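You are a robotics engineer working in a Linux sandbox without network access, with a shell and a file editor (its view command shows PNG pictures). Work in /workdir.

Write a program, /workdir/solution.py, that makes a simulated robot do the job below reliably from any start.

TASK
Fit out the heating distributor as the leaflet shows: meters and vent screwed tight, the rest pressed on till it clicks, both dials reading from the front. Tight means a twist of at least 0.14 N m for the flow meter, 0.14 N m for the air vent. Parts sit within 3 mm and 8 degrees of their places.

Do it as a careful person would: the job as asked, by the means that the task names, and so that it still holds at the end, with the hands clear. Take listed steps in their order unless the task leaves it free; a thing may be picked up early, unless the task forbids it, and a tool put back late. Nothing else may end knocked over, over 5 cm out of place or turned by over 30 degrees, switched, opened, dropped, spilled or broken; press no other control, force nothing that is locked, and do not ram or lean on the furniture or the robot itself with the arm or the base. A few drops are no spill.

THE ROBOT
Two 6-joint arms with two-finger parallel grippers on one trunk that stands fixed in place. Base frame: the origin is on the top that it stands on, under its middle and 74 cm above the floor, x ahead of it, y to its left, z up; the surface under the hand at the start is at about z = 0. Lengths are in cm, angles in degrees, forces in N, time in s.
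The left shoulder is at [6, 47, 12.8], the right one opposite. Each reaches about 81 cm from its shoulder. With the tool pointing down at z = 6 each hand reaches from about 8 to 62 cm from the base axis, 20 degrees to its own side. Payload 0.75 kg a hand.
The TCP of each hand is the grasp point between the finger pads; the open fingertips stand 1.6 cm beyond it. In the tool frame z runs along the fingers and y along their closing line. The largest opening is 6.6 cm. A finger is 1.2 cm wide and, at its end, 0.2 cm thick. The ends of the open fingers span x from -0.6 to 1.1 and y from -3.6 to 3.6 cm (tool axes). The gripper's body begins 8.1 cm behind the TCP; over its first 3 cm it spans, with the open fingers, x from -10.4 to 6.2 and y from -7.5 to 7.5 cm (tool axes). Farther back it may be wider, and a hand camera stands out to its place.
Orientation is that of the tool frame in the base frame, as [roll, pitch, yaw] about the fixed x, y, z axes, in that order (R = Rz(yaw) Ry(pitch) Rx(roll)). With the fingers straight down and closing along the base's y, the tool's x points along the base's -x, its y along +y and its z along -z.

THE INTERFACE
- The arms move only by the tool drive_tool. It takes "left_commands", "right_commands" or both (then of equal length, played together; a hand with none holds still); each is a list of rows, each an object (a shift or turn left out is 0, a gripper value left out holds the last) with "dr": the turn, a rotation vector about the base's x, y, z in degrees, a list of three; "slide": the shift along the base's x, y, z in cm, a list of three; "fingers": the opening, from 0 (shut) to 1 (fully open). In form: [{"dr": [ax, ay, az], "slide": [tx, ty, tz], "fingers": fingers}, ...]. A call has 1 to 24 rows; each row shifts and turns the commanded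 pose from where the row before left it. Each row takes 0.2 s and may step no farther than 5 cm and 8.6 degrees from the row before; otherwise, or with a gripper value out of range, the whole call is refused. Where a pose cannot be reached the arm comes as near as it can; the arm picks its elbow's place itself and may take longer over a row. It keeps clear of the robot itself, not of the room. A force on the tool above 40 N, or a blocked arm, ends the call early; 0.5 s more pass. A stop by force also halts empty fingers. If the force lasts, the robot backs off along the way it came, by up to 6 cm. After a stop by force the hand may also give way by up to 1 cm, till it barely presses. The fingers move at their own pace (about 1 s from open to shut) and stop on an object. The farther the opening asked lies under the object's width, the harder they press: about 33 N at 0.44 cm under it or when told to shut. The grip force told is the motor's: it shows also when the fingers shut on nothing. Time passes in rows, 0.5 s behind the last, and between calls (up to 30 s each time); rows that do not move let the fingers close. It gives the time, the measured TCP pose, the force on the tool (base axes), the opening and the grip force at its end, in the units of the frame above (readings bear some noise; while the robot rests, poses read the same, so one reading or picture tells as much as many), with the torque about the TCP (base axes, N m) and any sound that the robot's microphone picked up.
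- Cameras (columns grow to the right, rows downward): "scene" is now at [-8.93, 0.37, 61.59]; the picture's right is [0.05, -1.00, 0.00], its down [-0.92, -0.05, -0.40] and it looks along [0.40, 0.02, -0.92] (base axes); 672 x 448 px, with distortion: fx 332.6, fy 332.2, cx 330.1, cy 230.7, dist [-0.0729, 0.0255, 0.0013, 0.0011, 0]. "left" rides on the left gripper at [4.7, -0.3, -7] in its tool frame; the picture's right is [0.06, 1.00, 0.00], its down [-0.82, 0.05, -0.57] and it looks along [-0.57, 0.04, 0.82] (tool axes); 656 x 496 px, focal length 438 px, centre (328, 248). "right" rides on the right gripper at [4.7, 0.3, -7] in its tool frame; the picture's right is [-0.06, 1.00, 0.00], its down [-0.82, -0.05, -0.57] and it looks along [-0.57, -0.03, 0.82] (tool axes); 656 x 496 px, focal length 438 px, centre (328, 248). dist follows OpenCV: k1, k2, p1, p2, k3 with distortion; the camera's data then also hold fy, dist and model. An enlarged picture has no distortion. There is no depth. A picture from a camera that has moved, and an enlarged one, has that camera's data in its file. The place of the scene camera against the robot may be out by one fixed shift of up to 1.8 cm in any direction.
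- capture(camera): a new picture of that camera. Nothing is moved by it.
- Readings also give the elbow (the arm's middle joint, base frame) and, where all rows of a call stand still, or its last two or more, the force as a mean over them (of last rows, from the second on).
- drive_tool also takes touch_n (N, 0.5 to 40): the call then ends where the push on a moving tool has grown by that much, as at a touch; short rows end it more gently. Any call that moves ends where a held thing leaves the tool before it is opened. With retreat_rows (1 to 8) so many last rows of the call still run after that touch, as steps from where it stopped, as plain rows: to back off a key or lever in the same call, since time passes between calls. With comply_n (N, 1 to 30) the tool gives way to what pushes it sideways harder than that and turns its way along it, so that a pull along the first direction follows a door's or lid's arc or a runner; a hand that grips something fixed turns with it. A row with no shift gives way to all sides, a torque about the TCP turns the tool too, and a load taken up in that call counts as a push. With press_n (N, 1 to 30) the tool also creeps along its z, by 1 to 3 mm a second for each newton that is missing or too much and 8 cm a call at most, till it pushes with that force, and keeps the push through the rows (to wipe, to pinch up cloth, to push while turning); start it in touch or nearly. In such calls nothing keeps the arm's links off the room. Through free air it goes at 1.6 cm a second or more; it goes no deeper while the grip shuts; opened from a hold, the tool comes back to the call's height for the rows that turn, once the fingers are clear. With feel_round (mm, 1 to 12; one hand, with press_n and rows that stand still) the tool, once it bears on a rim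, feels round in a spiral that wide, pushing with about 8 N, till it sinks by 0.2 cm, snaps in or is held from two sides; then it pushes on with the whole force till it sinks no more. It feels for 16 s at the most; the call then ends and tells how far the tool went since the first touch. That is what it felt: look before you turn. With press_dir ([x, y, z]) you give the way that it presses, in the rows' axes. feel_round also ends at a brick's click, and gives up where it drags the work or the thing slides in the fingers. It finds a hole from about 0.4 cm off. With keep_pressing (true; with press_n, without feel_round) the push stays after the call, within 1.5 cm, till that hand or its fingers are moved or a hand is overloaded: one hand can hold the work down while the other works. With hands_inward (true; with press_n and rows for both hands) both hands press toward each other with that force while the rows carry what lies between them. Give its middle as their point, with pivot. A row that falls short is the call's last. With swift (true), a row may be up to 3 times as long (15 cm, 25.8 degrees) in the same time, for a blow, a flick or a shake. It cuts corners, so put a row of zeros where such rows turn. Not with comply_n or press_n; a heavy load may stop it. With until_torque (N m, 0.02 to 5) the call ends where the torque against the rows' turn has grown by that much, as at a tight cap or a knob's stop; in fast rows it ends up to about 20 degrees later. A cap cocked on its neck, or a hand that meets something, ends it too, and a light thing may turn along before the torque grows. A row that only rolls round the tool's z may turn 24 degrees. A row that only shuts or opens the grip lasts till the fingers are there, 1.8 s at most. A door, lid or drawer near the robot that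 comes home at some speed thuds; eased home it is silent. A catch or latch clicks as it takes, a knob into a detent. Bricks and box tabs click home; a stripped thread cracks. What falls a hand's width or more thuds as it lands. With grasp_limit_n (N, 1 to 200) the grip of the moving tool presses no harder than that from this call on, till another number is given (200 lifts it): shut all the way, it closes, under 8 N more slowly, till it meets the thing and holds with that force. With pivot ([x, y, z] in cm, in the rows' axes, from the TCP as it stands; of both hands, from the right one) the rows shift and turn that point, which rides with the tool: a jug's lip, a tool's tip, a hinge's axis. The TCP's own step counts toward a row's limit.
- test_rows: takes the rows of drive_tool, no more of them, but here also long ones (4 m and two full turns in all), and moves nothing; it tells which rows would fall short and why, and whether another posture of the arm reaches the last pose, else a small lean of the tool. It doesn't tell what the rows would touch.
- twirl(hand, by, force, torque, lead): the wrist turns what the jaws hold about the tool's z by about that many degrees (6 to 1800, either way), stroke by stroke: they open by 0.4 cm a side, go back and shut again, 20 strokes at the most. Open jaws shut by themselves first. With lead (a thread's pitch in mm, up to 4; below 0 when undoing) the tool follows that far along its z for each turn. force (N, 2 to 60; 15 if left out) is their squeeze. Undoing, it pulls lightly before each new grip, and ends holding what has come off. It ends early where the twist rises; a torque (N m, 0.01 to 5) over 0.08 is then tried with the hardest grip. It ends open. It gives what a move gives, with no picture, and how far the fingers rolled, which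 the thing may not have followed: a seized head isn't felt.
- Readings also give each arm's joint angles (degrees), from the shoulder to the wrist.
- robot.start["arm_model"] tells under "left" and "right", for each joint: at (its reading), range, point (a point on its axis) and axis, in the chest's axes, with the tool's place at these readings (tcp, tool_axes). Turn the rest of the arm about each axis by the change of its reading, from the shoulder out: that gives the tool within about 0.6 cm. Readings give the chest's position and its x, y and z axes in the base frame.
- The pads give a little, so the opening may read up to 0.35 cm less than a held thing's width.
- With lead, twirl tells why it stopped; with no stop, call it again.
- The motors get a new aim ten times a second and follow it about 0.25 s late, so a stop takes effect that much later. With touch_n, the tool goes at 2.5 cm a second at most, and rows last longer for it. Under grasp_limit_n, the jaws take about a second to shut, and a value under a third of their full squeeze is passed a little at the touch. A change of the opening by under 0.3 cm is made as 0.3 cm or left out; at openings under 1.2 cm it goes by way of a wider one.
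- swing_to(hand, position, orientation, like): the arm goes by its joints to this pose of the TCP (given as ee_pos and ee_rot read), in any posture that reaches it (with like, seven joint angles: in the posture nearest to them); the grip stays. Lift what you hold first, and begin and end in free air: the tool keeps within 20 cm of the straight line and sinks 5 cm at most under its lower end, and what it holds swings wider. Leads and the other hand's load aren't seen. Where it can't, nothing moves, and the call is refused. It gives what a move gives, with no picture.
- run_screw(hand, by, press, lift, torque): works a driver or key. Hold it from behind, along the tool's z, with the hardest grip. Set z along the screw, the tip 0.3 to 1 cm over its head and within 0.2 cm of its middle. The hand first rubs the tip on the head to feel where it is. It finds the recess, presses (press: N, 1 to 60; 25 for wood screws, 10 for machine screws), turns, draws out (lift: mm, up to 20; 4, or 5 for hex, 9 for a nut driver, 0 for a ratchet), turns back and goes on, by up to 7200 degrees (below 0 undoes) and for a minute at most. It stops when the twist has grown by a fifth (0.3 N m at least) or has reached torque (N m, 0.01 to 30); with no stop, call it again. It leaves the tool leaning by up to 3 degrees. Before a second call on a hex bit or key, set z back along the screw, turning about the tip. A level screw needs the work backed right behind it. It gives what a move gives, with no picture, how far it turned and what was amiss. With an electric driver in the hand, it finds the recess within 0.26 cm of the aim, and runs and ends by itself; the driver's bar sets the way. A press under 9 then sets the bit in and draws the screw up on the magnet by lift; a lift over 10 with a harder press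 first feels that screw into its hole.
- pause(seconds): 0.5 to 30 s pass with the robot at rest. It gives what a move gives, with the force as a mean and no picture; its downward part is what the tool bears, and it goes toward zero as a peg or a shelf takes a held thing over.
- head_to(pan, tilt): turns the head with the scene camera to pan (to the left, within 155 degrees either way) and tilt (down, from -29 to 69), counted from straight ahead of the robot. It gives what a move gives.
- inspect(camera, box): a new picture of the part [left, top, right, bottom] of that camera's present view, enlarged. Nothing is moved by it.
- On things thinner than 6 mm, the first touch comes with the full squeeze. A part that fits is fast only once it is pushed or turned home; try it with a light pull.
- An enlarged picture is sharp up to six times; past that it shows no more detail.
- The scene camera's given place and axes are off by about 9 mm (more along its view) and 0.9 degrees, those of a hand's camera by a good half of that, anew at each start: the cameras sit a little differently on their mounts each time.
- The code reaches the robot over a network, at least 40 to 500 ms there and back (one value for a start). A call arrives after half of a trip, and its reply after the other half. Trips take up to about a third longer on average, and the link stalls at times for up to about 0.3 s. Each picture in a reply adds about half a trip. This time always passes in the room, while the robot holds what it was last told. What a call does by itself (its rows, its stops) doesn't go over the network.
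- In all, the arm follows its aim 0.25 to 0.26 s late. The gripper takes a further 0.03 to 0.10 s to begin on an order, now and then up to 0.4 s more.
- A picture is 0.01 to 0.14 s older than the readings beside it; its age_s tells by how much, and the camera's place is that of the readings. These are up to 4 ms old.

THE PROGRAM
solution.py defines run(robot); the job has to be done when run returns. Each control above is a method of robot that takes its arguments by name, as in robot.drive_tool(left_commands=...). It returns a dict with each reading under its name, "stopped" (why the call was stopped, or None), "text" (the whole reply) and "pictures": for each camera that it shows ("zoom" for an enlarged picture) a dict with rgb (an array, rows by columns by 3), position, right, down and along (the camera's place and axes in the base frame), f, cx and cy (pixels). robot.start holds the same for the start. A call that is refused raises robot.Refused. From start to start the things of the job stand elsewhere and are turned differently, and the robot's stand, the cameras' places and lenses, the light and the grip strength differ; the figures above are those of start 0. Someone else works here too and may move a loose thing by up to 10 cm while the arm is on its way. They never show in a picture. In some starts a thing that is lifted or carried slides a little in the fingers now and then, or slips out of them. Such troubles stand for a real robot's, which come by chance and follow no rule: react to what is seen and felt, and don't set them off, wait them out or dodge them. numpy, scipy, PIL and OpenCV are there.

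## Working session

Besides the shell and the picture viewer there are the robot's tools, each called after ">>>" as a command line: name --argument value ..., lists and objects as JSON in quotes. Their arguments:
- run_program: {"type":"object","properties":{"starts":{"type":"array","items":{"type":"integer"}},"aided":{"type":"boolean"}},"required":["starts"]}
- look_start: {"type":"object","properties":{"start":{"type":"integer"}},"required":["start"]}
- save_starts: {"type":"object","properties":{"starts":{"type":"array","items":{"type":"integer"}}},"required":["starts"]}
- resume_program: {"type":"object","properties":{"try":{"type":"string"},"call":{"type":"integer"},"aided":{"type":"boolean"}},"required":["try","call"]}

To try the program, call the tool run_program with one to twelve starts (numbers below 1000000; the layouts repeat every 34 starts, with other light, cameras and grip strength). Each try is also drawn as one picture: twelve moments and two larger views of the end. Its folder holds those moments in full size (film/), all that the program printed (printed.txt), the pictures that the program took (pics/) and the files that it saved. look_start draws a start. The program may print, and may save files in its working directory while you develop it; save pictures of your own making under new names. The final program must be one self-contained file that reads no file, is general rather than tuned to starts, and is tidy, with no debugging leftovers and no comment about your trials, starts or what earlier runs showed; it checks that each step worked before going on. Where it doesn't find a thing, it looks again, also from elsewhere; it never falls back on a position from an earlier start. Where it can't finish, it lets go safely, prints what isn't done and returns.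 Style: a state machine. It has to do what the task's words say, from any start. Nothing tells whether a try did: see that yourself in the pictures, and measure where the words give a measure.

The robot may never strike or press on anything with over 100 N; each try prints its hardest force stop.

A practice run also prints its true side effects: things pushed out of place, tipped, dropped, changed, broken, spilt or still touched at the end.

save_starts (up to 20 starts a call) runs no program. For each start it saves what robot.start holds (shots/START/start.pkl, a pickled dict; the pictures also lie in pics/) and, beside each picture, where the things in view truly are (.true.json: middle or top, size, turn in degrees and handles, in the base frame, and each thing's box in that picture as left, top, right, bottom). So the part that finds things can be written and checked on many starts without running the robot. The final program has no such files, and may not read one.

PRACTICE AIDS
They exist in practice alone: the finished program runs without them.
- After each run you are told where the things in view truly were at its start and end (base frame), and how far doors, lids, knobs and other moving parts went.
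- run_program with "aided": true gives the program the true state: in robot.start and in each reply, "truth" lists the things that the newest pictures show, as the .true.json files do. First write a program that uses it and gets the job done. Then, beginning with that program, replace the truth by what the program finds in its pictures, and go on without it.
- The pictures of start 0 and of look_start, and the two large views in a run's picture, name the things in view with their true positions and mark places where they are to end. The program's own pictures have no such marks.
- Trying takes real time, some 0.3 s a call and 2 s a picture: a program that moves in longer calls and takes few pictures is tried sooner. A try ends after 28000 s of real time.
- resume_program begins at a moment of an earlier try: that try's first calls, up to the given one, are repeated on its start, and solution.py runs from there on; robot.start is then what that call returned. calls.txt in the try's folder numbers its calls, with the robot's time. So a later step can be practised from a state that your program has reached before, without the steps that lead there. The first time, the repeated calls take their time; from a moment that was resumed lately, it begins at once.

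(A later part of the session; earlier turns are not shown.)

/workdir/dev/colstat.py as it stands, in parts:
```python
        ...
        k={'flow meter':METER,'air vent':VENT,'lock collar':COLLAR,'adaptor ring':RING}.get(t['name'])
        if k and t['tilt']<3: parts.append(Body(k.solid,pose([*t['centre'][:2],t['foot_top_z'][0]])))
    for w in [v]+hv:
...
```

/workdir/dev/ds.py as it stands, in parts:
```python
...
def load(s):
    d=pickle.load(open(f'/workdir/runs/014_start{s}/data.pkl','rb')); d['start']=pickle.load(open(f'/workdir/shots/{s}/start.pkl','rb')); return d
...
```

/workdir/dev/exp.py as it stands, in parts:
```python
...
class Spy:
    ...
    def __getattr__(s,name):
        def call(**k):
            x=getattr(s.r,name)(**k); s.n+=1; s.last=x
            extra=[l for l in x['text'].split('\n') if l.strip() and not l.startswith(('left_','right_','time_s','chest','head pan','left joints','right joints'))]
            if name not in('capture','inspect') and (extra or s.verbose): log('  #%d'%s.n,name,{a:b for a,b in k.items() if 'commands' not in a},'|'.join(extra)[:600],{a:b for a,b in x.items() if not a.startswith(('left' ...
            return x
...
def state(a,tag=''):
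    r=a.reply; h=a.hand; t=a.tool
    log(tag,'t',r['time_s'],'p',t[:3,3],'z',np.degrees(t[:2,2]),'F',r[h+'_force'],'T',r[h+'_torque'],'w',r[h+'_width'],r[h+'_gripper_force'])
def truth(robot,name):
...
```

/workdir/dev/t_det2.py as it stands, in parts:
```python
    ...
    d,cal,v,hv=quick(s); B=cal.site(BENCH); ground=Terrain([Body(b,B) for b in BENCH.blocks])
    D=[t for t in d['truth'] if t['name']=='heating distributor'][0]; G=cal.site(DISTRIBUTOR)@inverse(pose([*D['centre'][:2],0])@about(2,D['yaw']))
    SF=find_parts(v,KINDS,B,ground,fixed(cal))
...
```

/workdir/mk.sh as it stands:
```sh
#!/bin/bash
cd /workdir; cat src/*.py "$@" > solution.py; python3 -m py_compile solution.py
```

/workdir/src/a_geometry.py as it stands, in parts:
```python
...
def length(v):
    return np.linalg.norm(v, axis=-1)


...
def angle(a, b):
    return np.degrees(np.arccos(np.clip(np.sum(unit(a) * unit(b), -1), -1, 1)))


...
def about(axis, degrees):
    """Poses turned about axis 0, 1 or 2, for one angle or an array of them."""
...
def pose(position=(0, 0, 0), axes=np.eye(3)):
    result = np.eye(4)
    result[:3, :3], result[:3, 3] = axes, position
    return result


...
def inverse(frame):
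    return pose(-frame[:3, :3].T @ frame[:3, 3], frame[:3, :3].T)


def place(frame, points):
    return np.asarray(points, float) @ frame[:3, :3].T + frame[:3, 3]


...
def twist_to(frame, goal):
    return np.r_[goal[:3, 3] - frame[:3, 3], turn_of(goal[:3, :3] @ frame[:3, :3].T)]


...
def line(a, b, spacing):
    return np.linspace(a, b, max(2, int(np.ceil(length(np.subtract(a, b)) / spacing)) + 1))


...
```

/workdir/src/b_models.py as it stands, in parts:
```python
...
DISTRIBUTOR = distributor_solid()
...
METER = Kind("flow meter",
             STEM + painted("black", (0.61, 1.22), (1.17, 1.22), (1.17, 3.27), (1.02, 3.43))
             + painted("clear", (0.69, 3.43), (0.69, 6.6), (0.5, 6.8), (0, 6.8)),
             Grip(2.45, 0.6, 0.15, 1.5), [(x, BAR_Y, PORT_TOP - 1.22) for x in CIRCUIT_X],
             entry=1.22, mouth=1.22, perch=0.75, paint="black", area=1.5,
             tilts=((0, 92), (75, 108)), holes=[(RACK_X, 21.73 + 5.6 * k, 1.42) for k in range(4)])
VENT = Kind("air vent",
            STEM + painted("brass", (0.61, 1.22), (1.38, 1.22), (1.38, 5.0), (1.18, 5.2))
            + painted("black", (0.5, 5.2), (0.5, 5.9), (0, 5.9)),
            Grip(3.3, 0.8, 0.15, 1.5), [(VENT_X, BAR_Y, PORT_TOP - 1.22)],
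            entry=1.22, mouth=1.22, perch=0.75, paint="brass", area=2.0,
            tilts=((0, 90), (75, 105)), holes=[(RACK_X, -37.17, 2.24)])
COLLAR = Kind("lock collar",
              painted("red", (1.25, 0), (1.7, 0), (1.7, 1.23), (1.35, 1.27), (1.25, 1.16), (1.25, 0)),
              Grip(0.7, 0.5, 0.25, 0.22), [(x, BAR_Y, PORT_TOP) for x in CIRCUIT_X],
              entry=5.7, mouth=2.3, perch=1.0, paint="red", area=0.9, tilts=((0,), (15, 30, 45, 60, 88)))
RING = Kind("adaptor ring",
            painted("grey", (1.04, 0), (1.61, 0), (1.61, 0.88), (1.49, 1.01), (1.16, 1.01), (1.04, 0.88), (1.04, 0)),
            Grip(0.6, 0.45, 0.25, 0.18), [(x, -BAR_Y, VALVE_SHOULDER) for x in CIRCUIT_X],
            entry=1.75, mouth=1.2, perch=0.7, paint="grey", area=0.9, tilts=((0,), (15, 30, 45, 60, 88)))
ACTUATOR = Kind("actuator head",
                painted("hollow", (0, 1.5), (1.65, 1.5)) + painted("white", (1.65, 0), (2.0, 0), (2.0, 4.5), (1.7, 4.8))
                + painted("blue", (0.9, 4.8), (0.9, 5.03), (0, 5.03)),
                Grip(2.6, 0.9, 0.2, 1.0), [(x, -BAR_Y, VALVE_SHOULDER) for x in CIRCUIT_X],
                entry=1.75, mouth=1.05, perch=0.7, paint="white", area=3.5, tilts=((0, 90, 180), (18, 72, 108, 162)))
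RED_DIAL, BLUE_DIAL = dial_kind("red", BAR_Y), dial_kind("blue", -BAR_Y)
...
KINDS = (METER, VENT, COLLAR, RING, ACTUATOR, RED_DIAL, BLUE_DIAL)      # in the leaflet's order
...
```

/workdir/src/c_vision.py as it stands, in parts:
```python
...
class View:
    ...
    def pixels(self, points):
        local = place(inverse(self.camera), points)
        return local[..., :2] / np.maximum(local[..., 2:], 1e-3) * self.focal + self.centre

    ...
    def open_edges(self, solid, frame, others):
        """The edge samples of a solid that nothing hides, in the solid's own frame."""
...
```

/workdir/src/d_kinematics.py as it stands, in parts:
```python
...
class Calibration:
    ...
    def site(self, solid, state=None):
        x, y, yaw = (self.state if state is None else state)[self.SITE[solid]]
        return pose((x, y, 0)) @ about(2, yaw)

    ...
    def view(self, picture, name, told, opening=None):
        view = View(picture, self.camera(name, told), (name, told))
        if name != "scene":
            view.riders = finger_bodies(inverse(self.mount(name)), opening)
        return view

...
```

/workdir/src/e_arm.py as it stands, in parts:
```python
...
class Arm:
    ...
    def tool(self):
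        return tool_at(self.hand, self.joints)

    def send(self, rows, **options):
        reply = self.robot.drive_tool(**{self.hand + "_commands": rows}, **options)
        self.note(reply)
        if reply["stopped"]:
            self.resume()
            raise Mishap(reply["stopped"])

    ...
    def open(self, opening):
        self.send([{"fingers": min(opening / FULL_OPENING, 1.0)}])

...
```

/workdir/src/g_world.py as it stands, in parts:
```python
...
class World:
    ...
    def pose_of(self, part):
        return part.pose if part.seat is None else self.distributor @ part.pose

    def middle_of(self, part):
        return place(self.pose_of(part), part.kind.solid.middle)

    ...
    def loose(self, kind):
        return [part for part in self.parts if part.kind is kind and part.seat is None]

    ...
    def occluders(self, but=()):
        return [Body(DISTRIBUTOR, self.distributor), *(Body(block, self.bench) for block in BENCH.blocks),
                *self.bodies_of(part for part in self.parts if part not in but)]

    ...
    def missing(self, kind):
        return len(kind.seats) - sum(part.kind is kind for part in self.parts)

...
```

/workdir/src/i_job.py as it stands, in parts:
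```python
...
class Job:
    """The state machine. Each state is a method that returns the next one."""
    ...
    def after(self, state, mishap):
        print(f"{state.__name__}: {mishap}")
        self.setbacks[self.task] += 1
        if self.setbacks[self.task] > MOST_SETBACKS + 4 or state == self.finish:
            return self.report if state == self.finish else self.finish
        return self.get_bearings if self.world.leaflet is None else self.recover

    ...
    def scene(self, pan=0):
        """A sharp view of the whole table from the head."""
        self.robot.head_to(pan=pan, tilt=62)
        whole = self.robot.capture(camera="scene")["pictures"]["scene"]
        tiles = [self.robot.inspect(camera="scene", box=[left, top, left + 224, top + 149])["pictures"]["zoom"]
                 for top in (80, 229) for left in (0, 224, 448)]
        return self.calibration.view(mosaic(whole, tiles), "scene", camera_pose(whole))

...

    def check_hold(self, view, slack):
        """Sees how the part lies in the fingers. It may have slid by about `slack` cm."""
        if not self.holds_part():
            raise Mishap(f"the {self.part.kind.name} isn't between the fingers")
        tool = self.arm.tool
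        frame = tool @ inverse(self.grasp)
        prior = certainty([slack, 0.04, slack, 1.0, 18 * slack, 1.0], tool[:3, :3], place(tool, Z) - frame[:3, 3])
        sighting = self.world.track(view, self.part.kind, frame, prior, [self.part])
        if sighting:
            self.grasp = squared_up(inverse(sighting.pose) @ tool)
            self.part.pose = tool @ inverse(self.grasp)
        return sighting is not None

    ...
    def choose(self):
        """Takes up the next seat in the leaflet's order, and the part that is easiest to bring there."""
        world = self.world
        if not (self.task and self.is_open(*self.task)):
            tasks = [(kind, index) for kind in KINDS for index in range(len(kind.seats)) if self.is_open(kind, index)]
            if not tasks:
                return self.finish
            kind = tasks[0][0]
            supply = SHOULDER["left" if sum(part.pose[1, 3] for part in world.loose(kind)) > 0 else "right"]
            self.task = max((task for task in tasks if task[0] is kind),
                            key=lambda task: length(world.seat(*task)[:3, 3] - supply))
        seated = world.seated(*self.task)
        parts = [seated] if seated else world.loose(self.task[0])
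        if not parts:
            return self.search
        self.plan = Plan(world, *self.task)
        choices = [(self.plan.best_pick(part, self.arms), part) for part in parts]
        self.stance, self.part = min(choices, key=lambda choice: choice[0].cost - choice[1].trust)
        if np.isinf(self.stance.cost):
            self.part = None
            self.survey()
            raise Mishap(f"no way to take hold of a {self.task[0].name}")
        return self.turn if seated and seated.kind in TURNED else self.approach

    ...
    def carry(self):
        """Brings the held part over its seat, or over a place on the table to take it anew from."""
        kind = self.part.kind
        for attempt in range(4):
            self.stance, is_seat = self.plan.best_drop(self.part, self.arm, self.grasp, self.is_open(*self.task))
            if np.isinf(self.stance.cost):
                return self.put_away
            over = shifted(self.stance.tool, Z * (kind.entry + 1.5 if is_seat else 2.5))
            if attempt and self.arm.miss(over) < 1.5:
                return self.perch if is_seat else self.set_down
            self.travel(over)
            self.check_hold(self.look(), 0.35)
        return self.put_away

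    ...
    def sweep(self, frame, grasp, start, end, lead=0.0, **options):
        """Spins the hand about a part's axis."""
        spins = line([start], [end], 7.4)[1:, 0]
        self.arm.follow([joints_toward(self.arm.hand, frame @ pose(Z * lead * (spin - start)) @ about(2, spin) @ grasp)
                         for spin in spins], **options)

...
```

```bash
cd /workdir && sed -i 's/int(np.ceil(length(np.subtract(a, b)) \/ spacing))/int(np.ceil(np.linalg.norm(np.subtract(a, b)) \/ spacing))/' src/a_geometry.py && sed -i 's/spins = line(\[start\], \[end\], 7.4)\[1:, 0\]/spins = line(start, end, 7.4)[1:]/' src/i_job.py && cd dev && export OMP_NUM_THREADS=1 && (python3 t_plan.py 0 2 3 4 6 7 > /tmp/p1.txt 2>&1 & python3 t_plan.py 9 11 13 14 15 16 > /tmp/p2.txt 2>&1; wait; cat /tmp/p1.txt /tmp/p2.txt | cut -c1-700)
```

```text
0 7s/22 met:L2[4/4]r(320) met:L2[0/0]l(320) met:L3[0/0]l(320) met:INF([42. 23.] tilt 93) ven:R3[0/0]r(320) col:L4[4/4]! col:L3[0/0]! col:L3[0/0]! col:L3[0/0]! rin:L0[0/0]! rin:L0[0/0]! rin:L0[0/0]! rin:L0[0/0]! hea:R5[39/50]l hea:R5[45/45]l hea:R5[30/59]r hea:R8[10/0]~R5[45/45]l dia:R5[0/0]>L3[0/0]l(180) dia:R6[10/9]>L3[0/0]l(160)
2 8s/22 met:L4[29/30]r(320) met:L3[19/19]r(320) met:L7[27/65]r(320) met:L11[0/0]~L6[40/49]l(320) ven:R2[0/0]r(320) col:L5[0/0]>R3[0/0]! col:L5[4/4]>R3[0/0]! col:L4[4/4]! col:L4[34/4]! rin:L2[4/29]r rin:L1[9/10]! rin:L0[0/0]! rin:L0[0/0]! hea:R5[46/45]r hea:R5[34/55]l hea:R5[43/44]r hea:R5[20/70]r dia:R4[19/19]l(180) dia:R3[9/9]l(170)
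3 7s/23 met:L4[35/35]r(320) met:L3[19/19]r(320) met:L3[10/10]r(320) met:L3[0/0]l(320) ven:R2[0/0]r(320) col:L5[0/0]>R3[0/0]! col:L5[0/0]>R3[0/0]! col:L5[9/9]! col:L5[34/4]! rin:L2[0/0]>R0[0/0]! rin:L2[14/14]r rin:L0[0/0]! rin:L0[0/0]! hea:R5[25/65]r hea:R5[25/65]l hea:R5[41/49]r hea:R9[5/4]~R5[45/45]r dia:R4[14/14]l(180) dia:R3[9/9]l(160)
4 8s/23 met:L2[4/4]r(320) met:L3[0/0]l(320) met:L3[0/0]l(320) met:L3[0/0]l(330) ven:R3[14/14]l(320) col:L4[4/4]! col:L3[0/0]! col:L4[31/4]! col:L5[15/19]l rin:L0[0/0]! rin:L0[0/0]! rin:L0[0/0]! rin:L0[0/0]! hea:R6[44/45]>L0[0/0]! hea:R6[45/44]>L0[0/0]! hea:R8[36/55]>L0[0/0]! hea:R14[31/25]~R5[45/45]l dia:R3[0/0]r(160) dia:R8[14/14]l-15(60)
6 10s/25 met:L4[29/29]r(320) met:L3[19/19]r(320) met:L3[4/4]r(320) met:L7[27/64]l(320) ven:R3[14/14]l(320) col:L5[0/0]>R3[0/0]! col:L5[0/0]>R3[0/0]! col:L4[32/4]! col:L6[6/39]l rin:L2[0/0]>R0[0/0]! rin:L2[0/0]>R0[0/0]! rin:L2[9/9]! rin:L0[0/0]! hea:R2[0/0]>L0[0/0]! hea:R6[40/50]>R1[4/4]! hea:R7[40/50]r hea:R7[26/65]r dia:R3[0/0]r(180) dia:R3[0/0]r(160)
7 7s/22 met:L4[25/25]r(320) met:L3[14/14]r(320) met:L3[4/4]r(320) met:L7[25/70]l(310) ven:R6[10/9]r-10(70) col:R6[25/25]r-5 col:L5[9/9]! col:L4[0/0]! col:none rin:L2[0/0]>R0[0/0]! rin:L2[0/0]>R0[0/0]! rin:L2[0/0]>R0[0/0]! rin:L1[4/4]! hea:R5[30/60]r hea:R5[40/49]r hea:R5[40/49]r hea:R8[20/19]~R5[45/45]r dia:R3[0/0]l(200) dia:R3[0/0]l(170)
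9 6s/22 met:L4[29/29]r(320) met:L3[19/19]r(320) met:L3[4/4]r(320) met:L3[0/0]l(320) ven:none col:L5[0/0]>R3[0/0]! col:L5[0/0]>R3[0/0]! col:L4[4/4]! col:L7[8/44]l rin:L2[0/0]>R0[0/0]! rin:L1[9/10]! rin:L0[0/0]! rin:L0[0/0]! hea:R5[40/50]l hea:R5[33/55]r hea:R5[31/54]r hea:L8[48/39]>R0[0/0]! dia:R5[14/19]l(200) dia:R3[10/10]l(160)
11 7s/21 met:L4[29/29]r(320) met:L3[19/19]r(320) met:L3[4/4]r(320) met:L7[31/59]l(320) ven:R3[0/0]r(320) col:L5[0/0]>R3[0/0]! col:L5[0/0]>R3[0/0]! col:L4[4/4]! col:none rin:L2[15/25]r rin:L1[10/9]! rin:L0[0/0]! rin:none hea:R5[31/59]r hea:R6[15/75]l hea:R8[9/10]~R5[34/55]r hea:R9[24/24]~R5[30/59]r dia:R4[19/19]l(180) dia:R3[8/9]l(160)
13 7s/23 met:L4[27/30]r(320) met:L3[19/19]r(320) met:L3[9/9]r(320) met:L3[0/0]l(320) ven:R2[0/0]r(320) col:L5[0/0]>R3[0/0]! col:L5[0/0]>R3[0/0]! col:L4[26/4]! col:L5[6/29]l rin:L2[0/0]>R0[0/0]! rin:L1[10/10]! rin:L0[0/0]! rin:L0[0/0]! hea:R5[29/60]l hea:R5[35/54]r hea:R5[34/54]r hea:R6[17/70]r dia:R4[19/19]l(180) dia:R14[39/50]~L6[40/49]l(160)
14 8s/24 met:L4[29/29]r(320) met:L3[19/19]r(320) met:L6[29/59]r(320) met:L11[0/0]~L6[29/59]l(320) ven:R2[0/0]r(320) col:L5[0/0]>R3[0/0]! col:L5[0/0]>R3[0/0]! col:L4[4/4]! col:L7[8/44]l rin:L2[0/0]>R0[0/0]! rin:L1[10/10]! rin:L0[0/0]! rin:L2[19/29]l hea:R5[44/45]l hea:R5[30/59]r hea:R6[31/59]r hea:R8[14/14]~R5[30/59]r dia:R5[19/19]l(190) dia:R5[10/9]l(170)
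15 7s/22 met:L4[29/29]r(320) met:L3[19/19]r(320) met:L3[4/4]r(320) met:L10[24/64]l(320) ven:R3[0/0]r(330) col:L5[0/0]>R3[0/0]! col:L5[0/0]>R3[0/0]! col:L4[4/4]! col:L4[31/4]! rin:L2[22/25]r rin:L1[10/9]! rin:L0[0/0]! rin:L0[0/0]! hea:R5[40/50]r hea:R5[23/65]l hea:R7[23/70]r hea:R10[20/4]~R5[30/59]r dia:R4[19/19]l(180) dia:R3[10/9]l(160)
16 7s/22 met:L4[29/30]r(320) met:L3[19/19]r(320) met:L3[10/10]r(320) met:L7[44/65]l(320) ven:R2[0/0]r(320) col:L5[0/0]>R3[0/0]! col:L5[0/0]>R3[0/0]! col:L5[23/19]r col:L5[6/29]l rin:L2[0/0]>R0[0/0]! rin:L1[10/10]! rin:L0[0/0]! rin:L0[0/0]! hea:R5[37/50]l hea:R5[28/60]r hea:R5[42/49]r hea:R7[18/74]r dia:R4[19/19]l(200) dia:R3[10/10]l(170)
```

```bash
cd /workdir
cat > dev/hook.py <<'EOF'


# ======== dev hook
import os, sys, time, traceback, resource
np.set_printoptions(precision=2, suppress=True, linewidth=200)
LOG = open('log.txt', 'w')
def log(*a): print(*a, file=LOG, flush=True)
class Spy:
    def __init__(s, r): s.r = r; s.start = r.start; s.Refused = r.Refused; s.n = 0; s.t = 0; s.truth = r.start.get('truth'); s.last = r.start; s.said = ''
    def __getattr__(s, name):
        def call(**k):
            x = getattr(s.r, name)(**k); s.n += 1; s.t = x.get('time_s', s.t); s.truth = x.get('truth', s.truth)
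            if 'left_width' in x: s.last = x
            extra = [l for l in x['text'].split('\n') if l.strip() and not l.startswith(('left_', 'right_', 'time_s', 'chest', 'head pan', 'stops so far'))]
            if extra and (name == 'drive_tool' or x.get('heard')): log('  #%d' % s.n, name, '|'.join(extra)[:300])
            return x
        return call
J = [None]
def rel_truth(kind, p):
    R = J[0].robot
    if not R.truth: return ''
    D = [t for t in R.truth if t['name'] == 'heating distributor'][0]; G = J[0].calibration.site(DISTRIBUTOR) @ inverse(pose([*D['centre'][:2], 0]) @ about(2, D['yaw']))
    L = [t for t in R.truth if t['name'] == kind.name and length(place(G, t['centre']) - p) < 2]
    return ' TRUE %s tilt %s yaw %s z %s' % (place(G, L[0]['centre']) - p, L[0]['tilt'], L[0]['yaw'], L[0]['foot_top_z']) if L else ''
def draw(v, solid, T, img, col, others=()):
    P, _ = v.open_edges(solid, T, others)
    for u in v.pixels(place(T, P))[::2]: cv2.circle(img, (int(u[0] * 16), int(u[1] * 16)), 10, col, -1, cv2.LINE_AA, 4)
def snap(view, tag):
    W = J[0].world; img = np.clip(view.rgb / max(1, view.gain[1]) if view.source[0] == 'scene' else view.rgb, 0, 255).astype(np.uint8)
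    if view.source[0] == 'scene':
        for p in W.parts: draw(view, p.kind.solid, W.pose_of(p), img, (0, 255, 0))
    else:
        p = J[0].part
        if p: draw(view, p.kind.solid, W.pose_of(p), img, (0, 255, 0), W.occluders([p]))
    cv2.putText(img, '%d %s' % (J[0].robot.n, tag), (5, 22), 0, 0.7, (255, 255, 0), 2); cv2.imwrite('v%04d.jpg' % J[0].robot.n, img[..., ::-1], [cv2.IMWRITE_JPEG_QUALITY, 80])
def wrap_(cls, name, after=None, before=None):
    f = getattr(cls, name)
    @functools.wraps(f)
    def g(self, *a, **k):
        c = before(self, *a, **k) if before else None
        r = f(self, *a, **k)
        if after: after(self, r, c, *a, **k)
        return r
    setattr(cls, name, g)
def head(name):
    def b(j):
        p = j.part; s = j.stance
        log('%s #%d t%.0f cpu%.0f' % (name.upper(), j.robot.n, j.robot.t, time.process_time()), j.task and (j.task[0].name, j.task[1]), j.arm.hand, 'sb%.1f' % j.setbacks[j.task],
            *(['at', j.world.middle_of(p), 'tilt %.0f' % angle(j.world.pose_of(p)[:3, 2], Z), 'cost %.1f' % s.cost, s.hand, 'slant %.0f' % angle(s.tool[:3, 2], -Z), 'open %.1f' % s.opening] if p and s and s.tool is not None and name in ('approach', 'pick', 'perch', 'set_down') else []))
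    return b
for n in 'get_bearings choose search approach lost pick carry put_away set_down perch press turn screw face recover finish inspect_work'.split():
    if hasattr(Job, n): wrap_(Job, n, before=head(n))
LAST = [None]
_judged = judged
def judged(*a, **k):
    LAST[0] = r = _judged(*a, **k); return r
def sq(s): return 'sup %.2f agr %.2f shr %.2f' % (s.support, s.agreement, s.share) if s else '-'
def a_spot(W, r, c, view, part, *a, **k):
    if part is J[0].part:
        f = W.pose_of(part); log('   spot #%d' % J[0].robot.n, r, sq(LAST[0]), 'moved', W.middle_of(part) - c[0], '%.0f' % angle(f[:3, 2], c[1]), 'tilt %.0f' % angle(f[:3, 2], Z), *(['seat', part.pose[:3, 3] - part.kind.seats[part.seat]] if part.seat is not None else []), rel_truth(part.kind, W.middle_of(part))); snap(view, 'spot %s' % r)
wrap_(World, 'spot', a_spot, lambda W, view, part, *a, **k: (W.middle_of(part), W.pose_of(part)[:3, 2]))
def a_prep(W, r, c, view):
    d = twist_to(c, W.distributor)
    if r and (length(d[:3]) > 0.15 or r.support < 0.6): log('   D', '%.2f' % r.support, r.count, d)
    if not r and length(J[0].arm.tool[:3, 3] - W.distributor[:3, 3]) < 22 and J[0].arm.tool[2, 3] > 10: log('   D none')
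wrap_(World, 'prepare', a_prep, lambda W, view: W.distributor)
def a_surv(W, r, c, view, kinds=KINDS, **k):
    if view.source[0] == 'scene' or len(W.parts) != c: log('   survey', view.source[0], [len(W.loose(k)) for k in ALL], 'missing', [W.missing(k) for k in ALL]); snap(view, 'survey')
wrap_(World, 'survey', a_surv, lambda W, *a, **k: len(W.parts))
def a_hold(j, r, c, view, slack):
    a, b = inverse(c), inverse(j.grasp); m = j.part.kind.grip.height * Z
    log('   hold #%d' % j.robot.n, r, sq(LAST[0]), 'moved', place(b, m) - place(a, m), 'turn %.1f' % angle(a[:3, 2], b[:3, 2]), 'grip', place(b, m), 'w %.2f' % j.arm.opening, rel_truth(j.part.kind, j.world.middle_of(j.part))); snap(view, 'hold %s' % r)
wrap_(Job, 'check_hold', a_hold, lambda j, *a: j.grasp)
def armstate(a):
    r = J[0].robot.last; return 'F %s T %s w %.2f/%.0f' % (r[a.hand + '_force'], r[a.hand + '_torque'], a.opening, r[a.hand + '_gripper_force'])
def seatstate(j):
    T = inverse(j.plan.seat) @ j.arm.tool @ inverse(j.grasp); return 'rel %s %s' % (T[:3, 3], np.degrees(T[:2, 2]))
wrap_(Job, 'rise', lambda j, r, c: log('   rise', seatstate(j), armstate(j.arm)))
wrap_(Arm, 'push', lambda a, r, c, goal, force, point: log('   push', force[2], seatstate(J[0]) if J[0].grasp is not None else '', armstate(a)))
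wrap_(Arm, 'shut', lambda a, r, c, force: log('   shut #%d' % J[0].robot.n, 'tool moved', twist_to(c, a.tool), armstate(a)), lambda a, f: a.tool)
wrap_(Arm, 'settle', lambda a, r, c, goal, *x: log('   settle', J[0].robot.n - c, twist_to(a.tool, goal)), lambda *x: J[0].robot.n)
wrap_(Job, 'sweep', lambda j, r, c, frame, grasp, start, end, *a, **k: j.grasp is not None and log('   sweep %.0f>%.0f' % (start, end), 'turned %.0f' % j.part.turned, 'off', twist_to(frame @ about(2, end) @ grasp, j.arm.tool)[:3], armstate(j.arm)))
wrap_(Job, 'misturn', lambda j, r, c, view: (log('   misturn', r), snap(view, 'misturn %s' % r)))
wrap_(Job, 'after', before=lambda j, state, m: log('MISHAP #%d' % j.robot.n, state.__name__, m))
LAGS = []
wrap_(Arm, 'follow', lambda a, r, c, path, *x, **k: k.get('free', True) and LAGS.append((a.hand, path[-1], a.joints, c)), lambda a, *x, **k: a.joints)
ALL = KINDS
def run(robot):
    import pickle, glob
    cfg = {}; exec(open('/workdir/dev/cfg.py').read(), globals(), cfg)
    start = next((int(f.split('/')[-2]) for f in glob.glob('/workdir/shots/*/start.pkl') if cfg['ONLY'].get(int(f.split('/')[-2])) and np.array_equal(pickle.load(open(f, 'rb'))['pictures']['left']['rgb'][::40, ::40], robot.start['pictures']['left']['rgb'][::40, ::40])), None)
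    J[0] = job = Job(Spy(robot))
    if start is not None:
        keep = cfg['ONLY'][start]
        for k in ALL:
            for i in range(len(k.seats)):
                if k not in keep and (k, i) not in keep: job.setbacks[k, i] = 99
    try: job.run()
    except Exception: log(traceback.format_exc()); print('CRASH', traceback.format_exc()[-400:])
    log('END #%d t%.0f cpu%.0f mem%d' % (job.robot.n, job.robot.t, time.process_time(), resource.getrusage(resource.RUSAGE_SELF).ru_maxrss / 1024), job.calibration.state)
    pickle.dump(LAGS, open('lags.pkl', 'wb'))
EOF
cat > dev/cfg.py <<'EOF'
ONLY={2:[RED_DIAL,BLUE_DIAL],0:[(RING,0),(RING,3),(ACTUATOR,0),(ACTUATOR,3)],3:[VENT,(METER,3),(COLLAR,3)],6:[RED_DIAL,(RING,0),(ACTUATOR,0)]}
EOF
./mk.sh dev/hook.py
```

```text
(no output)
```

>>> run_program --starts '[0,2,3,6]' --aided true

```text
start 0: the program ran to its end; ended at 232 s after 172 calls; force stops 0; side effects: none; picture: runs/015_start0/film.png
truly, at the start (base frame, cm): heating distributor middle [30.1, 6.0, 5.5], turned -91.0 degrees; flow meter middle [41.0, 43.7, 4.8], turned -91.0 degrees; flow meter middle [41.0, 38.1, 4.8], turned -91.0 degrees; flow meter middle [40.9, 32.5, 4.8], turned -91.0 degrees; flow meter middle [41.8, 23.5, 2.4], turned -156.0 degrees; air vent middle [40.2, -32.0, 5.2], turned -91.0 degrees; lock collar middle [34.2, 28.8, 1.9], turned -91.0 degrees; lock collar middle [34.4, 37.7, 1.9], turned -168.0 degrees; lock collar middle [48.7, 33.0, 0.7], turned -121.0 degrees; lock collar middle [26.7, 37.5, 1.9], turned 94.0 degrees; adaptor ring middle [46.0, 40.2, 1.8], turned -30.0 degrees; adaptor ring middle [28.6, 45.9, 1.8], turned -29.0 degrees; adaptor ring middle [22.8, 45.6, 1.8], turned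 105.0 degrees; adaptor ring middle [21.8, 29.4, 1.8], turned -26.0 degrees; actuator head middle [42.0, -1.6, 3.2], turned 43.0 degrees; actuator head middle [31.1, -26.1, 3.2], turned -117.0 degrees
truly, at the end (base frame, cm): heating distributor middle [30.1, 6.0, 5.5], turned -91.0 degrees; flow meter middle [41.0, 43.7, 4.8], turned -91.0 degrees; flow meter middle [41.0, 38.1, 4.8], turned -91.0 degrees; flow meter middle [40.9, 32.5, 4.8], turned -91.0 degrees; flow meter middle [41.9, 23.1, 2.4], turned -77.0 degrees; air vent middle [40.2, -32.0, 5.2], turned -91.0 degrees; lock collar middle [34.2, 28.8, 1.9], turned -91.0 degrees; lock collar middle [34.4, 37.7, 1.9], turned -168.0 degrees; lock collar middle [48.7, 33.0, 0.7], turned -121.0 degrees; lock collar middle [26.7, 37.5, 1.9], turned 94.0 degrees; adaptor ring middle [46.0, 40.2, 1.8], turned -30.0 degrees; adaptor ring middle [22.8, 45.6, 1.8], turned 105.0 degrees; actuator head middle [42.3, -1.8, 3.2], turned -39.0 degrees; actuator head middle [26.6, 13.2, 10.8], turned -160.0 degrees; actuator head middle [26.4, -3.4, 10.8], turned -169.0 degrees; actuator head middle [20.6, -21.1, 3.2], turned 118.0 degrees
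Not done: flow meter 1, flow meter 2, flow meter 3, flow meter 4, air vent 1, lock collar 1, lock collar 2, lock collar 3, lock collar 4, adaptor ring 2, adaptor ring 3, actuator head 2, actuator head 3, red dial 1, blue dial 1

start 2: the program ran to its end; ended at 1903 s after 1594 calls; force stops 11, the hardest at 40 N; side effects: none; picture: runs/015_start2/film.png
truly, at the start (base frame, cm): heating distributor middle [31.5, -4.4, 5.5], turned -90.0 degrees; flow meter middle [42.2, 40.0, 1.2], turned 115.0 degrees; flow meter middle [42.0, 27.9, 4.8], turned -90.0 degrees; flow meter middle [42.0, 22.3, 4.8], turned -90.0 degrees; flow meter middle [42.1, 12.1, 2.4], turned -74.0 degrees; air vent middle [42.0, -42.2, 5.2], turned -90.0 degrees; lock collar middle [35.3, 18.5, 1.9], turned -90.0 degrees; lock collar middle [47.9, 30.7, 1.6], turned -119.0 degrees; lock collar middle [35.3, 34.6, 1.9], turned 57.0 degrees; lock collar middle [28.7, 18.5, 1.9], turned -90.0 degrees; adaptor ring middle [49.3, 21.4, 0.6], turned -162.0 degrees; adaptor ring middle [34.1, 28.0, 1.8], turned 167.0 degrees; adaptor ring middle [16.7, 24.4, 1.3], turned -88.0 degrees; adaptor ring middle [21.6, 34.8, 1.8], turned -13.0 degrees; actuator head middle [43.0, -8.0, 3.2], turned 27.0 degrees; actuator head middle [33.7, -42.0, 3.2], turned 21.0 degrees
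truly, at the end (base frame, cm): heating distributor middle [31.3, -4.3, 5.5], turned -91.0 degrees; flow meter middle [34.9, -2.7, 11.2], turned 96.0 degrees; flow meter middle [34.7, -13.7, 11.2], turned -156.0 degrees; flow meter middle [34.8, -8.2, 11.2], turned 169.0 degrees; flow meter middle [35.0, 2.8, 11.2], turned -19.0 degrees; air vent middle [34.6, -19.0, 10.8], turned -52.0 degrees; lock collar middle [34.8, -8.1, 11.0], turned -160.0 degrees; lock collar middle [34.8, -8.2, 9.7], turned -138.0 degrees; lock collar middle [34.7, -13.7, 9.7], turned -26.0 degrees; lock collar middle [34.9, -2.7, 9.7], turned -38.0 degrees; actuator head middle [27.6, -8.1, 10.8], turned -151.0 degrees; actuator head middle [27.9, 2.9, 10.8], turned -133.0 degrees; actuator head middle [27.7, -2.5, 10.8], turned -150.0 degrees; actuator head middle [27.5, -13.5, 10.8], turned -149.0 degrees; red thermometer middle [35.1, 8.6, 9.5], turned -91.0 degrees; blue thermometer middle [28.3, 8.2, 10.8], turned -92.0 degrees
perch: stopped in row 8 (left hand): the force on the tool passed its limit at 40 N (the readings are from after the stop); the commanded pose is now the measured one
pick: something is in the fingers' way
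perch: the lock collar doesn't go into its seat
press: stopped in row 1 (left hand): the force on the tool passed its limit at 40 N (the readings are from after the stop); the commanded pose is now the measured one
press: stopped in row 1 (left hand): the force on the tool passed its limit at 40 N (the readings are from after the stop); the commanded pose is now the measured one
press: stopped in row 1 (left hand): the force on the tool passed its limit at 40 N (the readings are from after the stop); the commanded pose is now the measured one
carry: stopped in row 3 (left hand): the force on the tool passed its limit at 40 N (the readings are from after the stop); the commanded pose is now the measured one
put_away: no place to set the adaptor ring down
press: stopped in row 1 (right hand): the force on the tool passed its limit at 40 N (the readings are from after the stop); the commanded pose is now the measured one
press: stopped in row 1 (right hand): the force on the tool passed its limit at 40 N (the readings are from after the stop); the commanded pose is now the measured one
press: stopped in row 1 (right hand): the force on the tool passed its limit at 40 N (the readings are from after the stop); the commanded pose is now the measured one
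press: stopped in row 1 (right hand): the force on the tool passed its limit at 40 N (the readings are from after the stop); the commanded pose is now the measured one
press: stopped in row 1 (right hand): the force on the tool passed its limit at 40 N (the readings are from after the stop); the commanded pose is now the measured one
press: stopped in row 1 (right hand): the force on the tool passed its limit at 40 N (the readings are from after the stop); the commanded pose is now the measured one
choose: no way to take hold of a blue dial
choose: no way to take hold of a blue dial
choose: no way to take hold of a blue dial
choose: no way to take hold of a blue dial
choose: no way to take hold of a blue dial
choose: no way to take hold of a blue dial
choose: no way to take hold of a blue dial
choose: no way to take hold of a blue dial
Not done: lock collar 1, actuator head 1, actuator head 3, blue dial 1

start 3: the program ran to its end; ended at 826 s after 423 calls; force stops 0; side effects: mf collar2 is still touched; picture: runs/015_start3/film.png
truly, at the start (base frame, cm): heating distributor middle [31.5, -5.4, 5.5], turned -90.0 degrees; flow meter middle [41.9, 32.5, 4.8], turned -90.0 degrees; flow meter middle [41.9, 26.9, 4.8], turned -90.0 degrees; flow meter middle [41.9, 21.3, 4.8], turned -90.0 degrees; flow meter middle [41.9, 15.7, 4.8], turned -90.0 degrees; air vent middle [42.0, -43.2, 5.2], turned -90.0 degrees; lock collar middle [27.3, 23.0, 1.9], turned -62.0 degrees; lock collar middle [47.9, 30.2, 1.5], turned -179.0 degrees; lock collar middle [47.0, 17.6, 1.9], turned -68.0 degrees; lock collar middle [37.1, 32.0, 1.9], turned 30.0 degrees; adaptor ring middle [34.0, 26.1, 1.8], turned 27.0 degrees; adaptor ring middle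 [27.6, 30.1, 1.8], turned 5.0 degrees; adaptor ring middle [18.3, 19.2, 1.8], turned -173.0 degrees; adaptor ring middle [18.8, 33.2, 1.8], turned 96.0 degrees; actuator head middle [46.1, -16.2, 3.2], turned -76.0 degrees; actuator head middle [30.8, -42.7, 3.2], turned 99.0 degrees
truly, at the end (base frame, cm): heating distributor middle [31.5, -5.4, 5.5], turned -90.0 degrees; flow meter middle [35.1, -9.2, 11.2], turned -125.0 degrees; flow meter middle [35.1, -14.7, 11.2], turned -156.0 degrees; flow meter middle [35.1, -3.7, 11.2], turned -131.0 degrees; flow meter middle [35.1, 1.8, 11.2], turned -107.0 degrees; air vent middle [35.1, -20.1, 10.8], turned -54.0 degrees; lock collar middle [27.4, 23.0, 1.9], turned -62.0 degrees; lock collar middle [48.0, 30.2, 1.5], turned -180.0 degrees; lock collar middle [25.7, 47.0, 24.8], turned -20.0 degrees; lock collar middle [37.2, 32.0, 1.9], turned 30.0 degrees; adaptor ring middle [34.1, 26.1, 1.8], turned 27.0 degrees; adaptor ring middle [27.7, 30.1, 1.8], turned 5.0 degrees; adaptor ring middle [18.4, 19.2, 1.8], turned -173.0 degrees; adaptor ring middle [18.8, 33.2, 1.8], turned 96.0 degrees; actuator head middle [46.1, -16.2, 3.2], turned -76.0 degrees; actuator head middle [30.8, -42.7, 3.2], turned 99.0 degrees
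put_away: no place to set the lock collar down
put_away: no place to set the lock collar down
put_away: no place to set the lock collar down
put_away: no place to set the lock collar down
put_away: no place to set the lock collar down
put_away: no place to set the lock collar down
put_away: no place to set the lock collar down
Not done: lock collar 1, lock collar 2, lock collar 3, lock collar 4, adaptor ring 1, adaptor ring 2, adaptor ring 3, adaptor ring 4, actuator head 1, actuator head 2, actuator head 3, actuator head 4, red dial 1, blue dial 1

start 6: the program ran to its end; ended at 204 s after 141 calls; force stops 0; side effects: none; picture: runs/015_start6/film.png
truly, at the start (base frame, cm): heating distributor middle [38.8, -5.7, 5.5], turned 99.0 degrees; flow meter middle [42.2, 40.7, 1.2], turned 88.0 degrees; flow meter middle [42.0, 27.9, 4.8], turned -90.0 degrees; flow meter middle [42.0, 22.3, 4.8], turned -90.0 degrees; flow meter middle [42.0, 16.7, 4.8], turned -90.0 degrees; air vent middle [42.0, -42.2, 5.2], turned -90.0 degrees; lock collar middle [37.7, 24.3, 1.9], turned 180.0 degrees; lock collar middle [48.0, 33.9, 1.5], turned -80.0 degrees; lock collar middle [29.4, 28.5, 1.9], turned -112.0 degrees; lock collar middle [48.2, 18.7, 1.4], turned 98.0 degrees; adaptor ring middle [33.4, 18.4, 1.8], turned -140.0 degrees; adaptor ring middle [28.3, 35.1, 1.8], turned -99.0 degrees; adaptor ring middle [13.4, 22.3, 0.6], turned 151.0 degrees; adaptor ring middle [19.2, 35.6, 1.8], turned 30.0 degrees; actuator head middle [34.0, -27.5, 3.8], turned -90.0 degrees; actuator head middle [49.8, -40.6, 2.0], turned 102.0 degrees
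truly, at the end (base frame, cm): heating distributor middle [38.8, -5.7, 5.5], turned 99.0 degrees; flow meter middle [42.2, 40.7, 1.2], turned 88.0 degrees; flow meter middle [42.0, 27.9, 4.8], turned -90.0 degrees; flow meter middle [42.0, 22.3, 4.8], turned -90.0 degrees; flow meter middle [42.0, 16.7, 4.8], turned -90.0 degrees; air vent middle [42.0, -42.2, 5.2], turned -90.0 degrees; lock collar middle [37.7, 24.3, 1.9], turned 180.0 degrees; lock collar middle [48.0, 33.9, 1.5], turned -79.0 degrees; lock collar middle [29.4, 28.5, 1.9], turned -112.0 degrees; lock collar middle [48.2, 18.7, 1.4], turned 99.0 degrees; adaptor ring middle [43.5, -12.2, 8.6], turned 165.0 degrees; adaptor ring middle [28.3, 35.1, 1.8], turned -99.0 degrees; adaptor ring middle [13.4, 22.3, 0.6], turned 151.0 degrees; adaptor ring middle [19.2, 35.6, 1.8], turned 30.0 degrees; actuator head middle [43.5, -12.2, 10.8], turned -86.0 degrees; actuator head middle [49.8, -40.6, 2.0], turned 102.0 degrees
Not done: flow meter 1, flow meter 2, flow meter 3, flow meter 4, air vent 1, lock collar 1, lock collar 2, lock collar 3, lock collar 4, adaptor ring 2, adaptor ring 3, adaptor ring 4, actuator head 2, actuator head 3, actuator head 4, blue dial 1
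```

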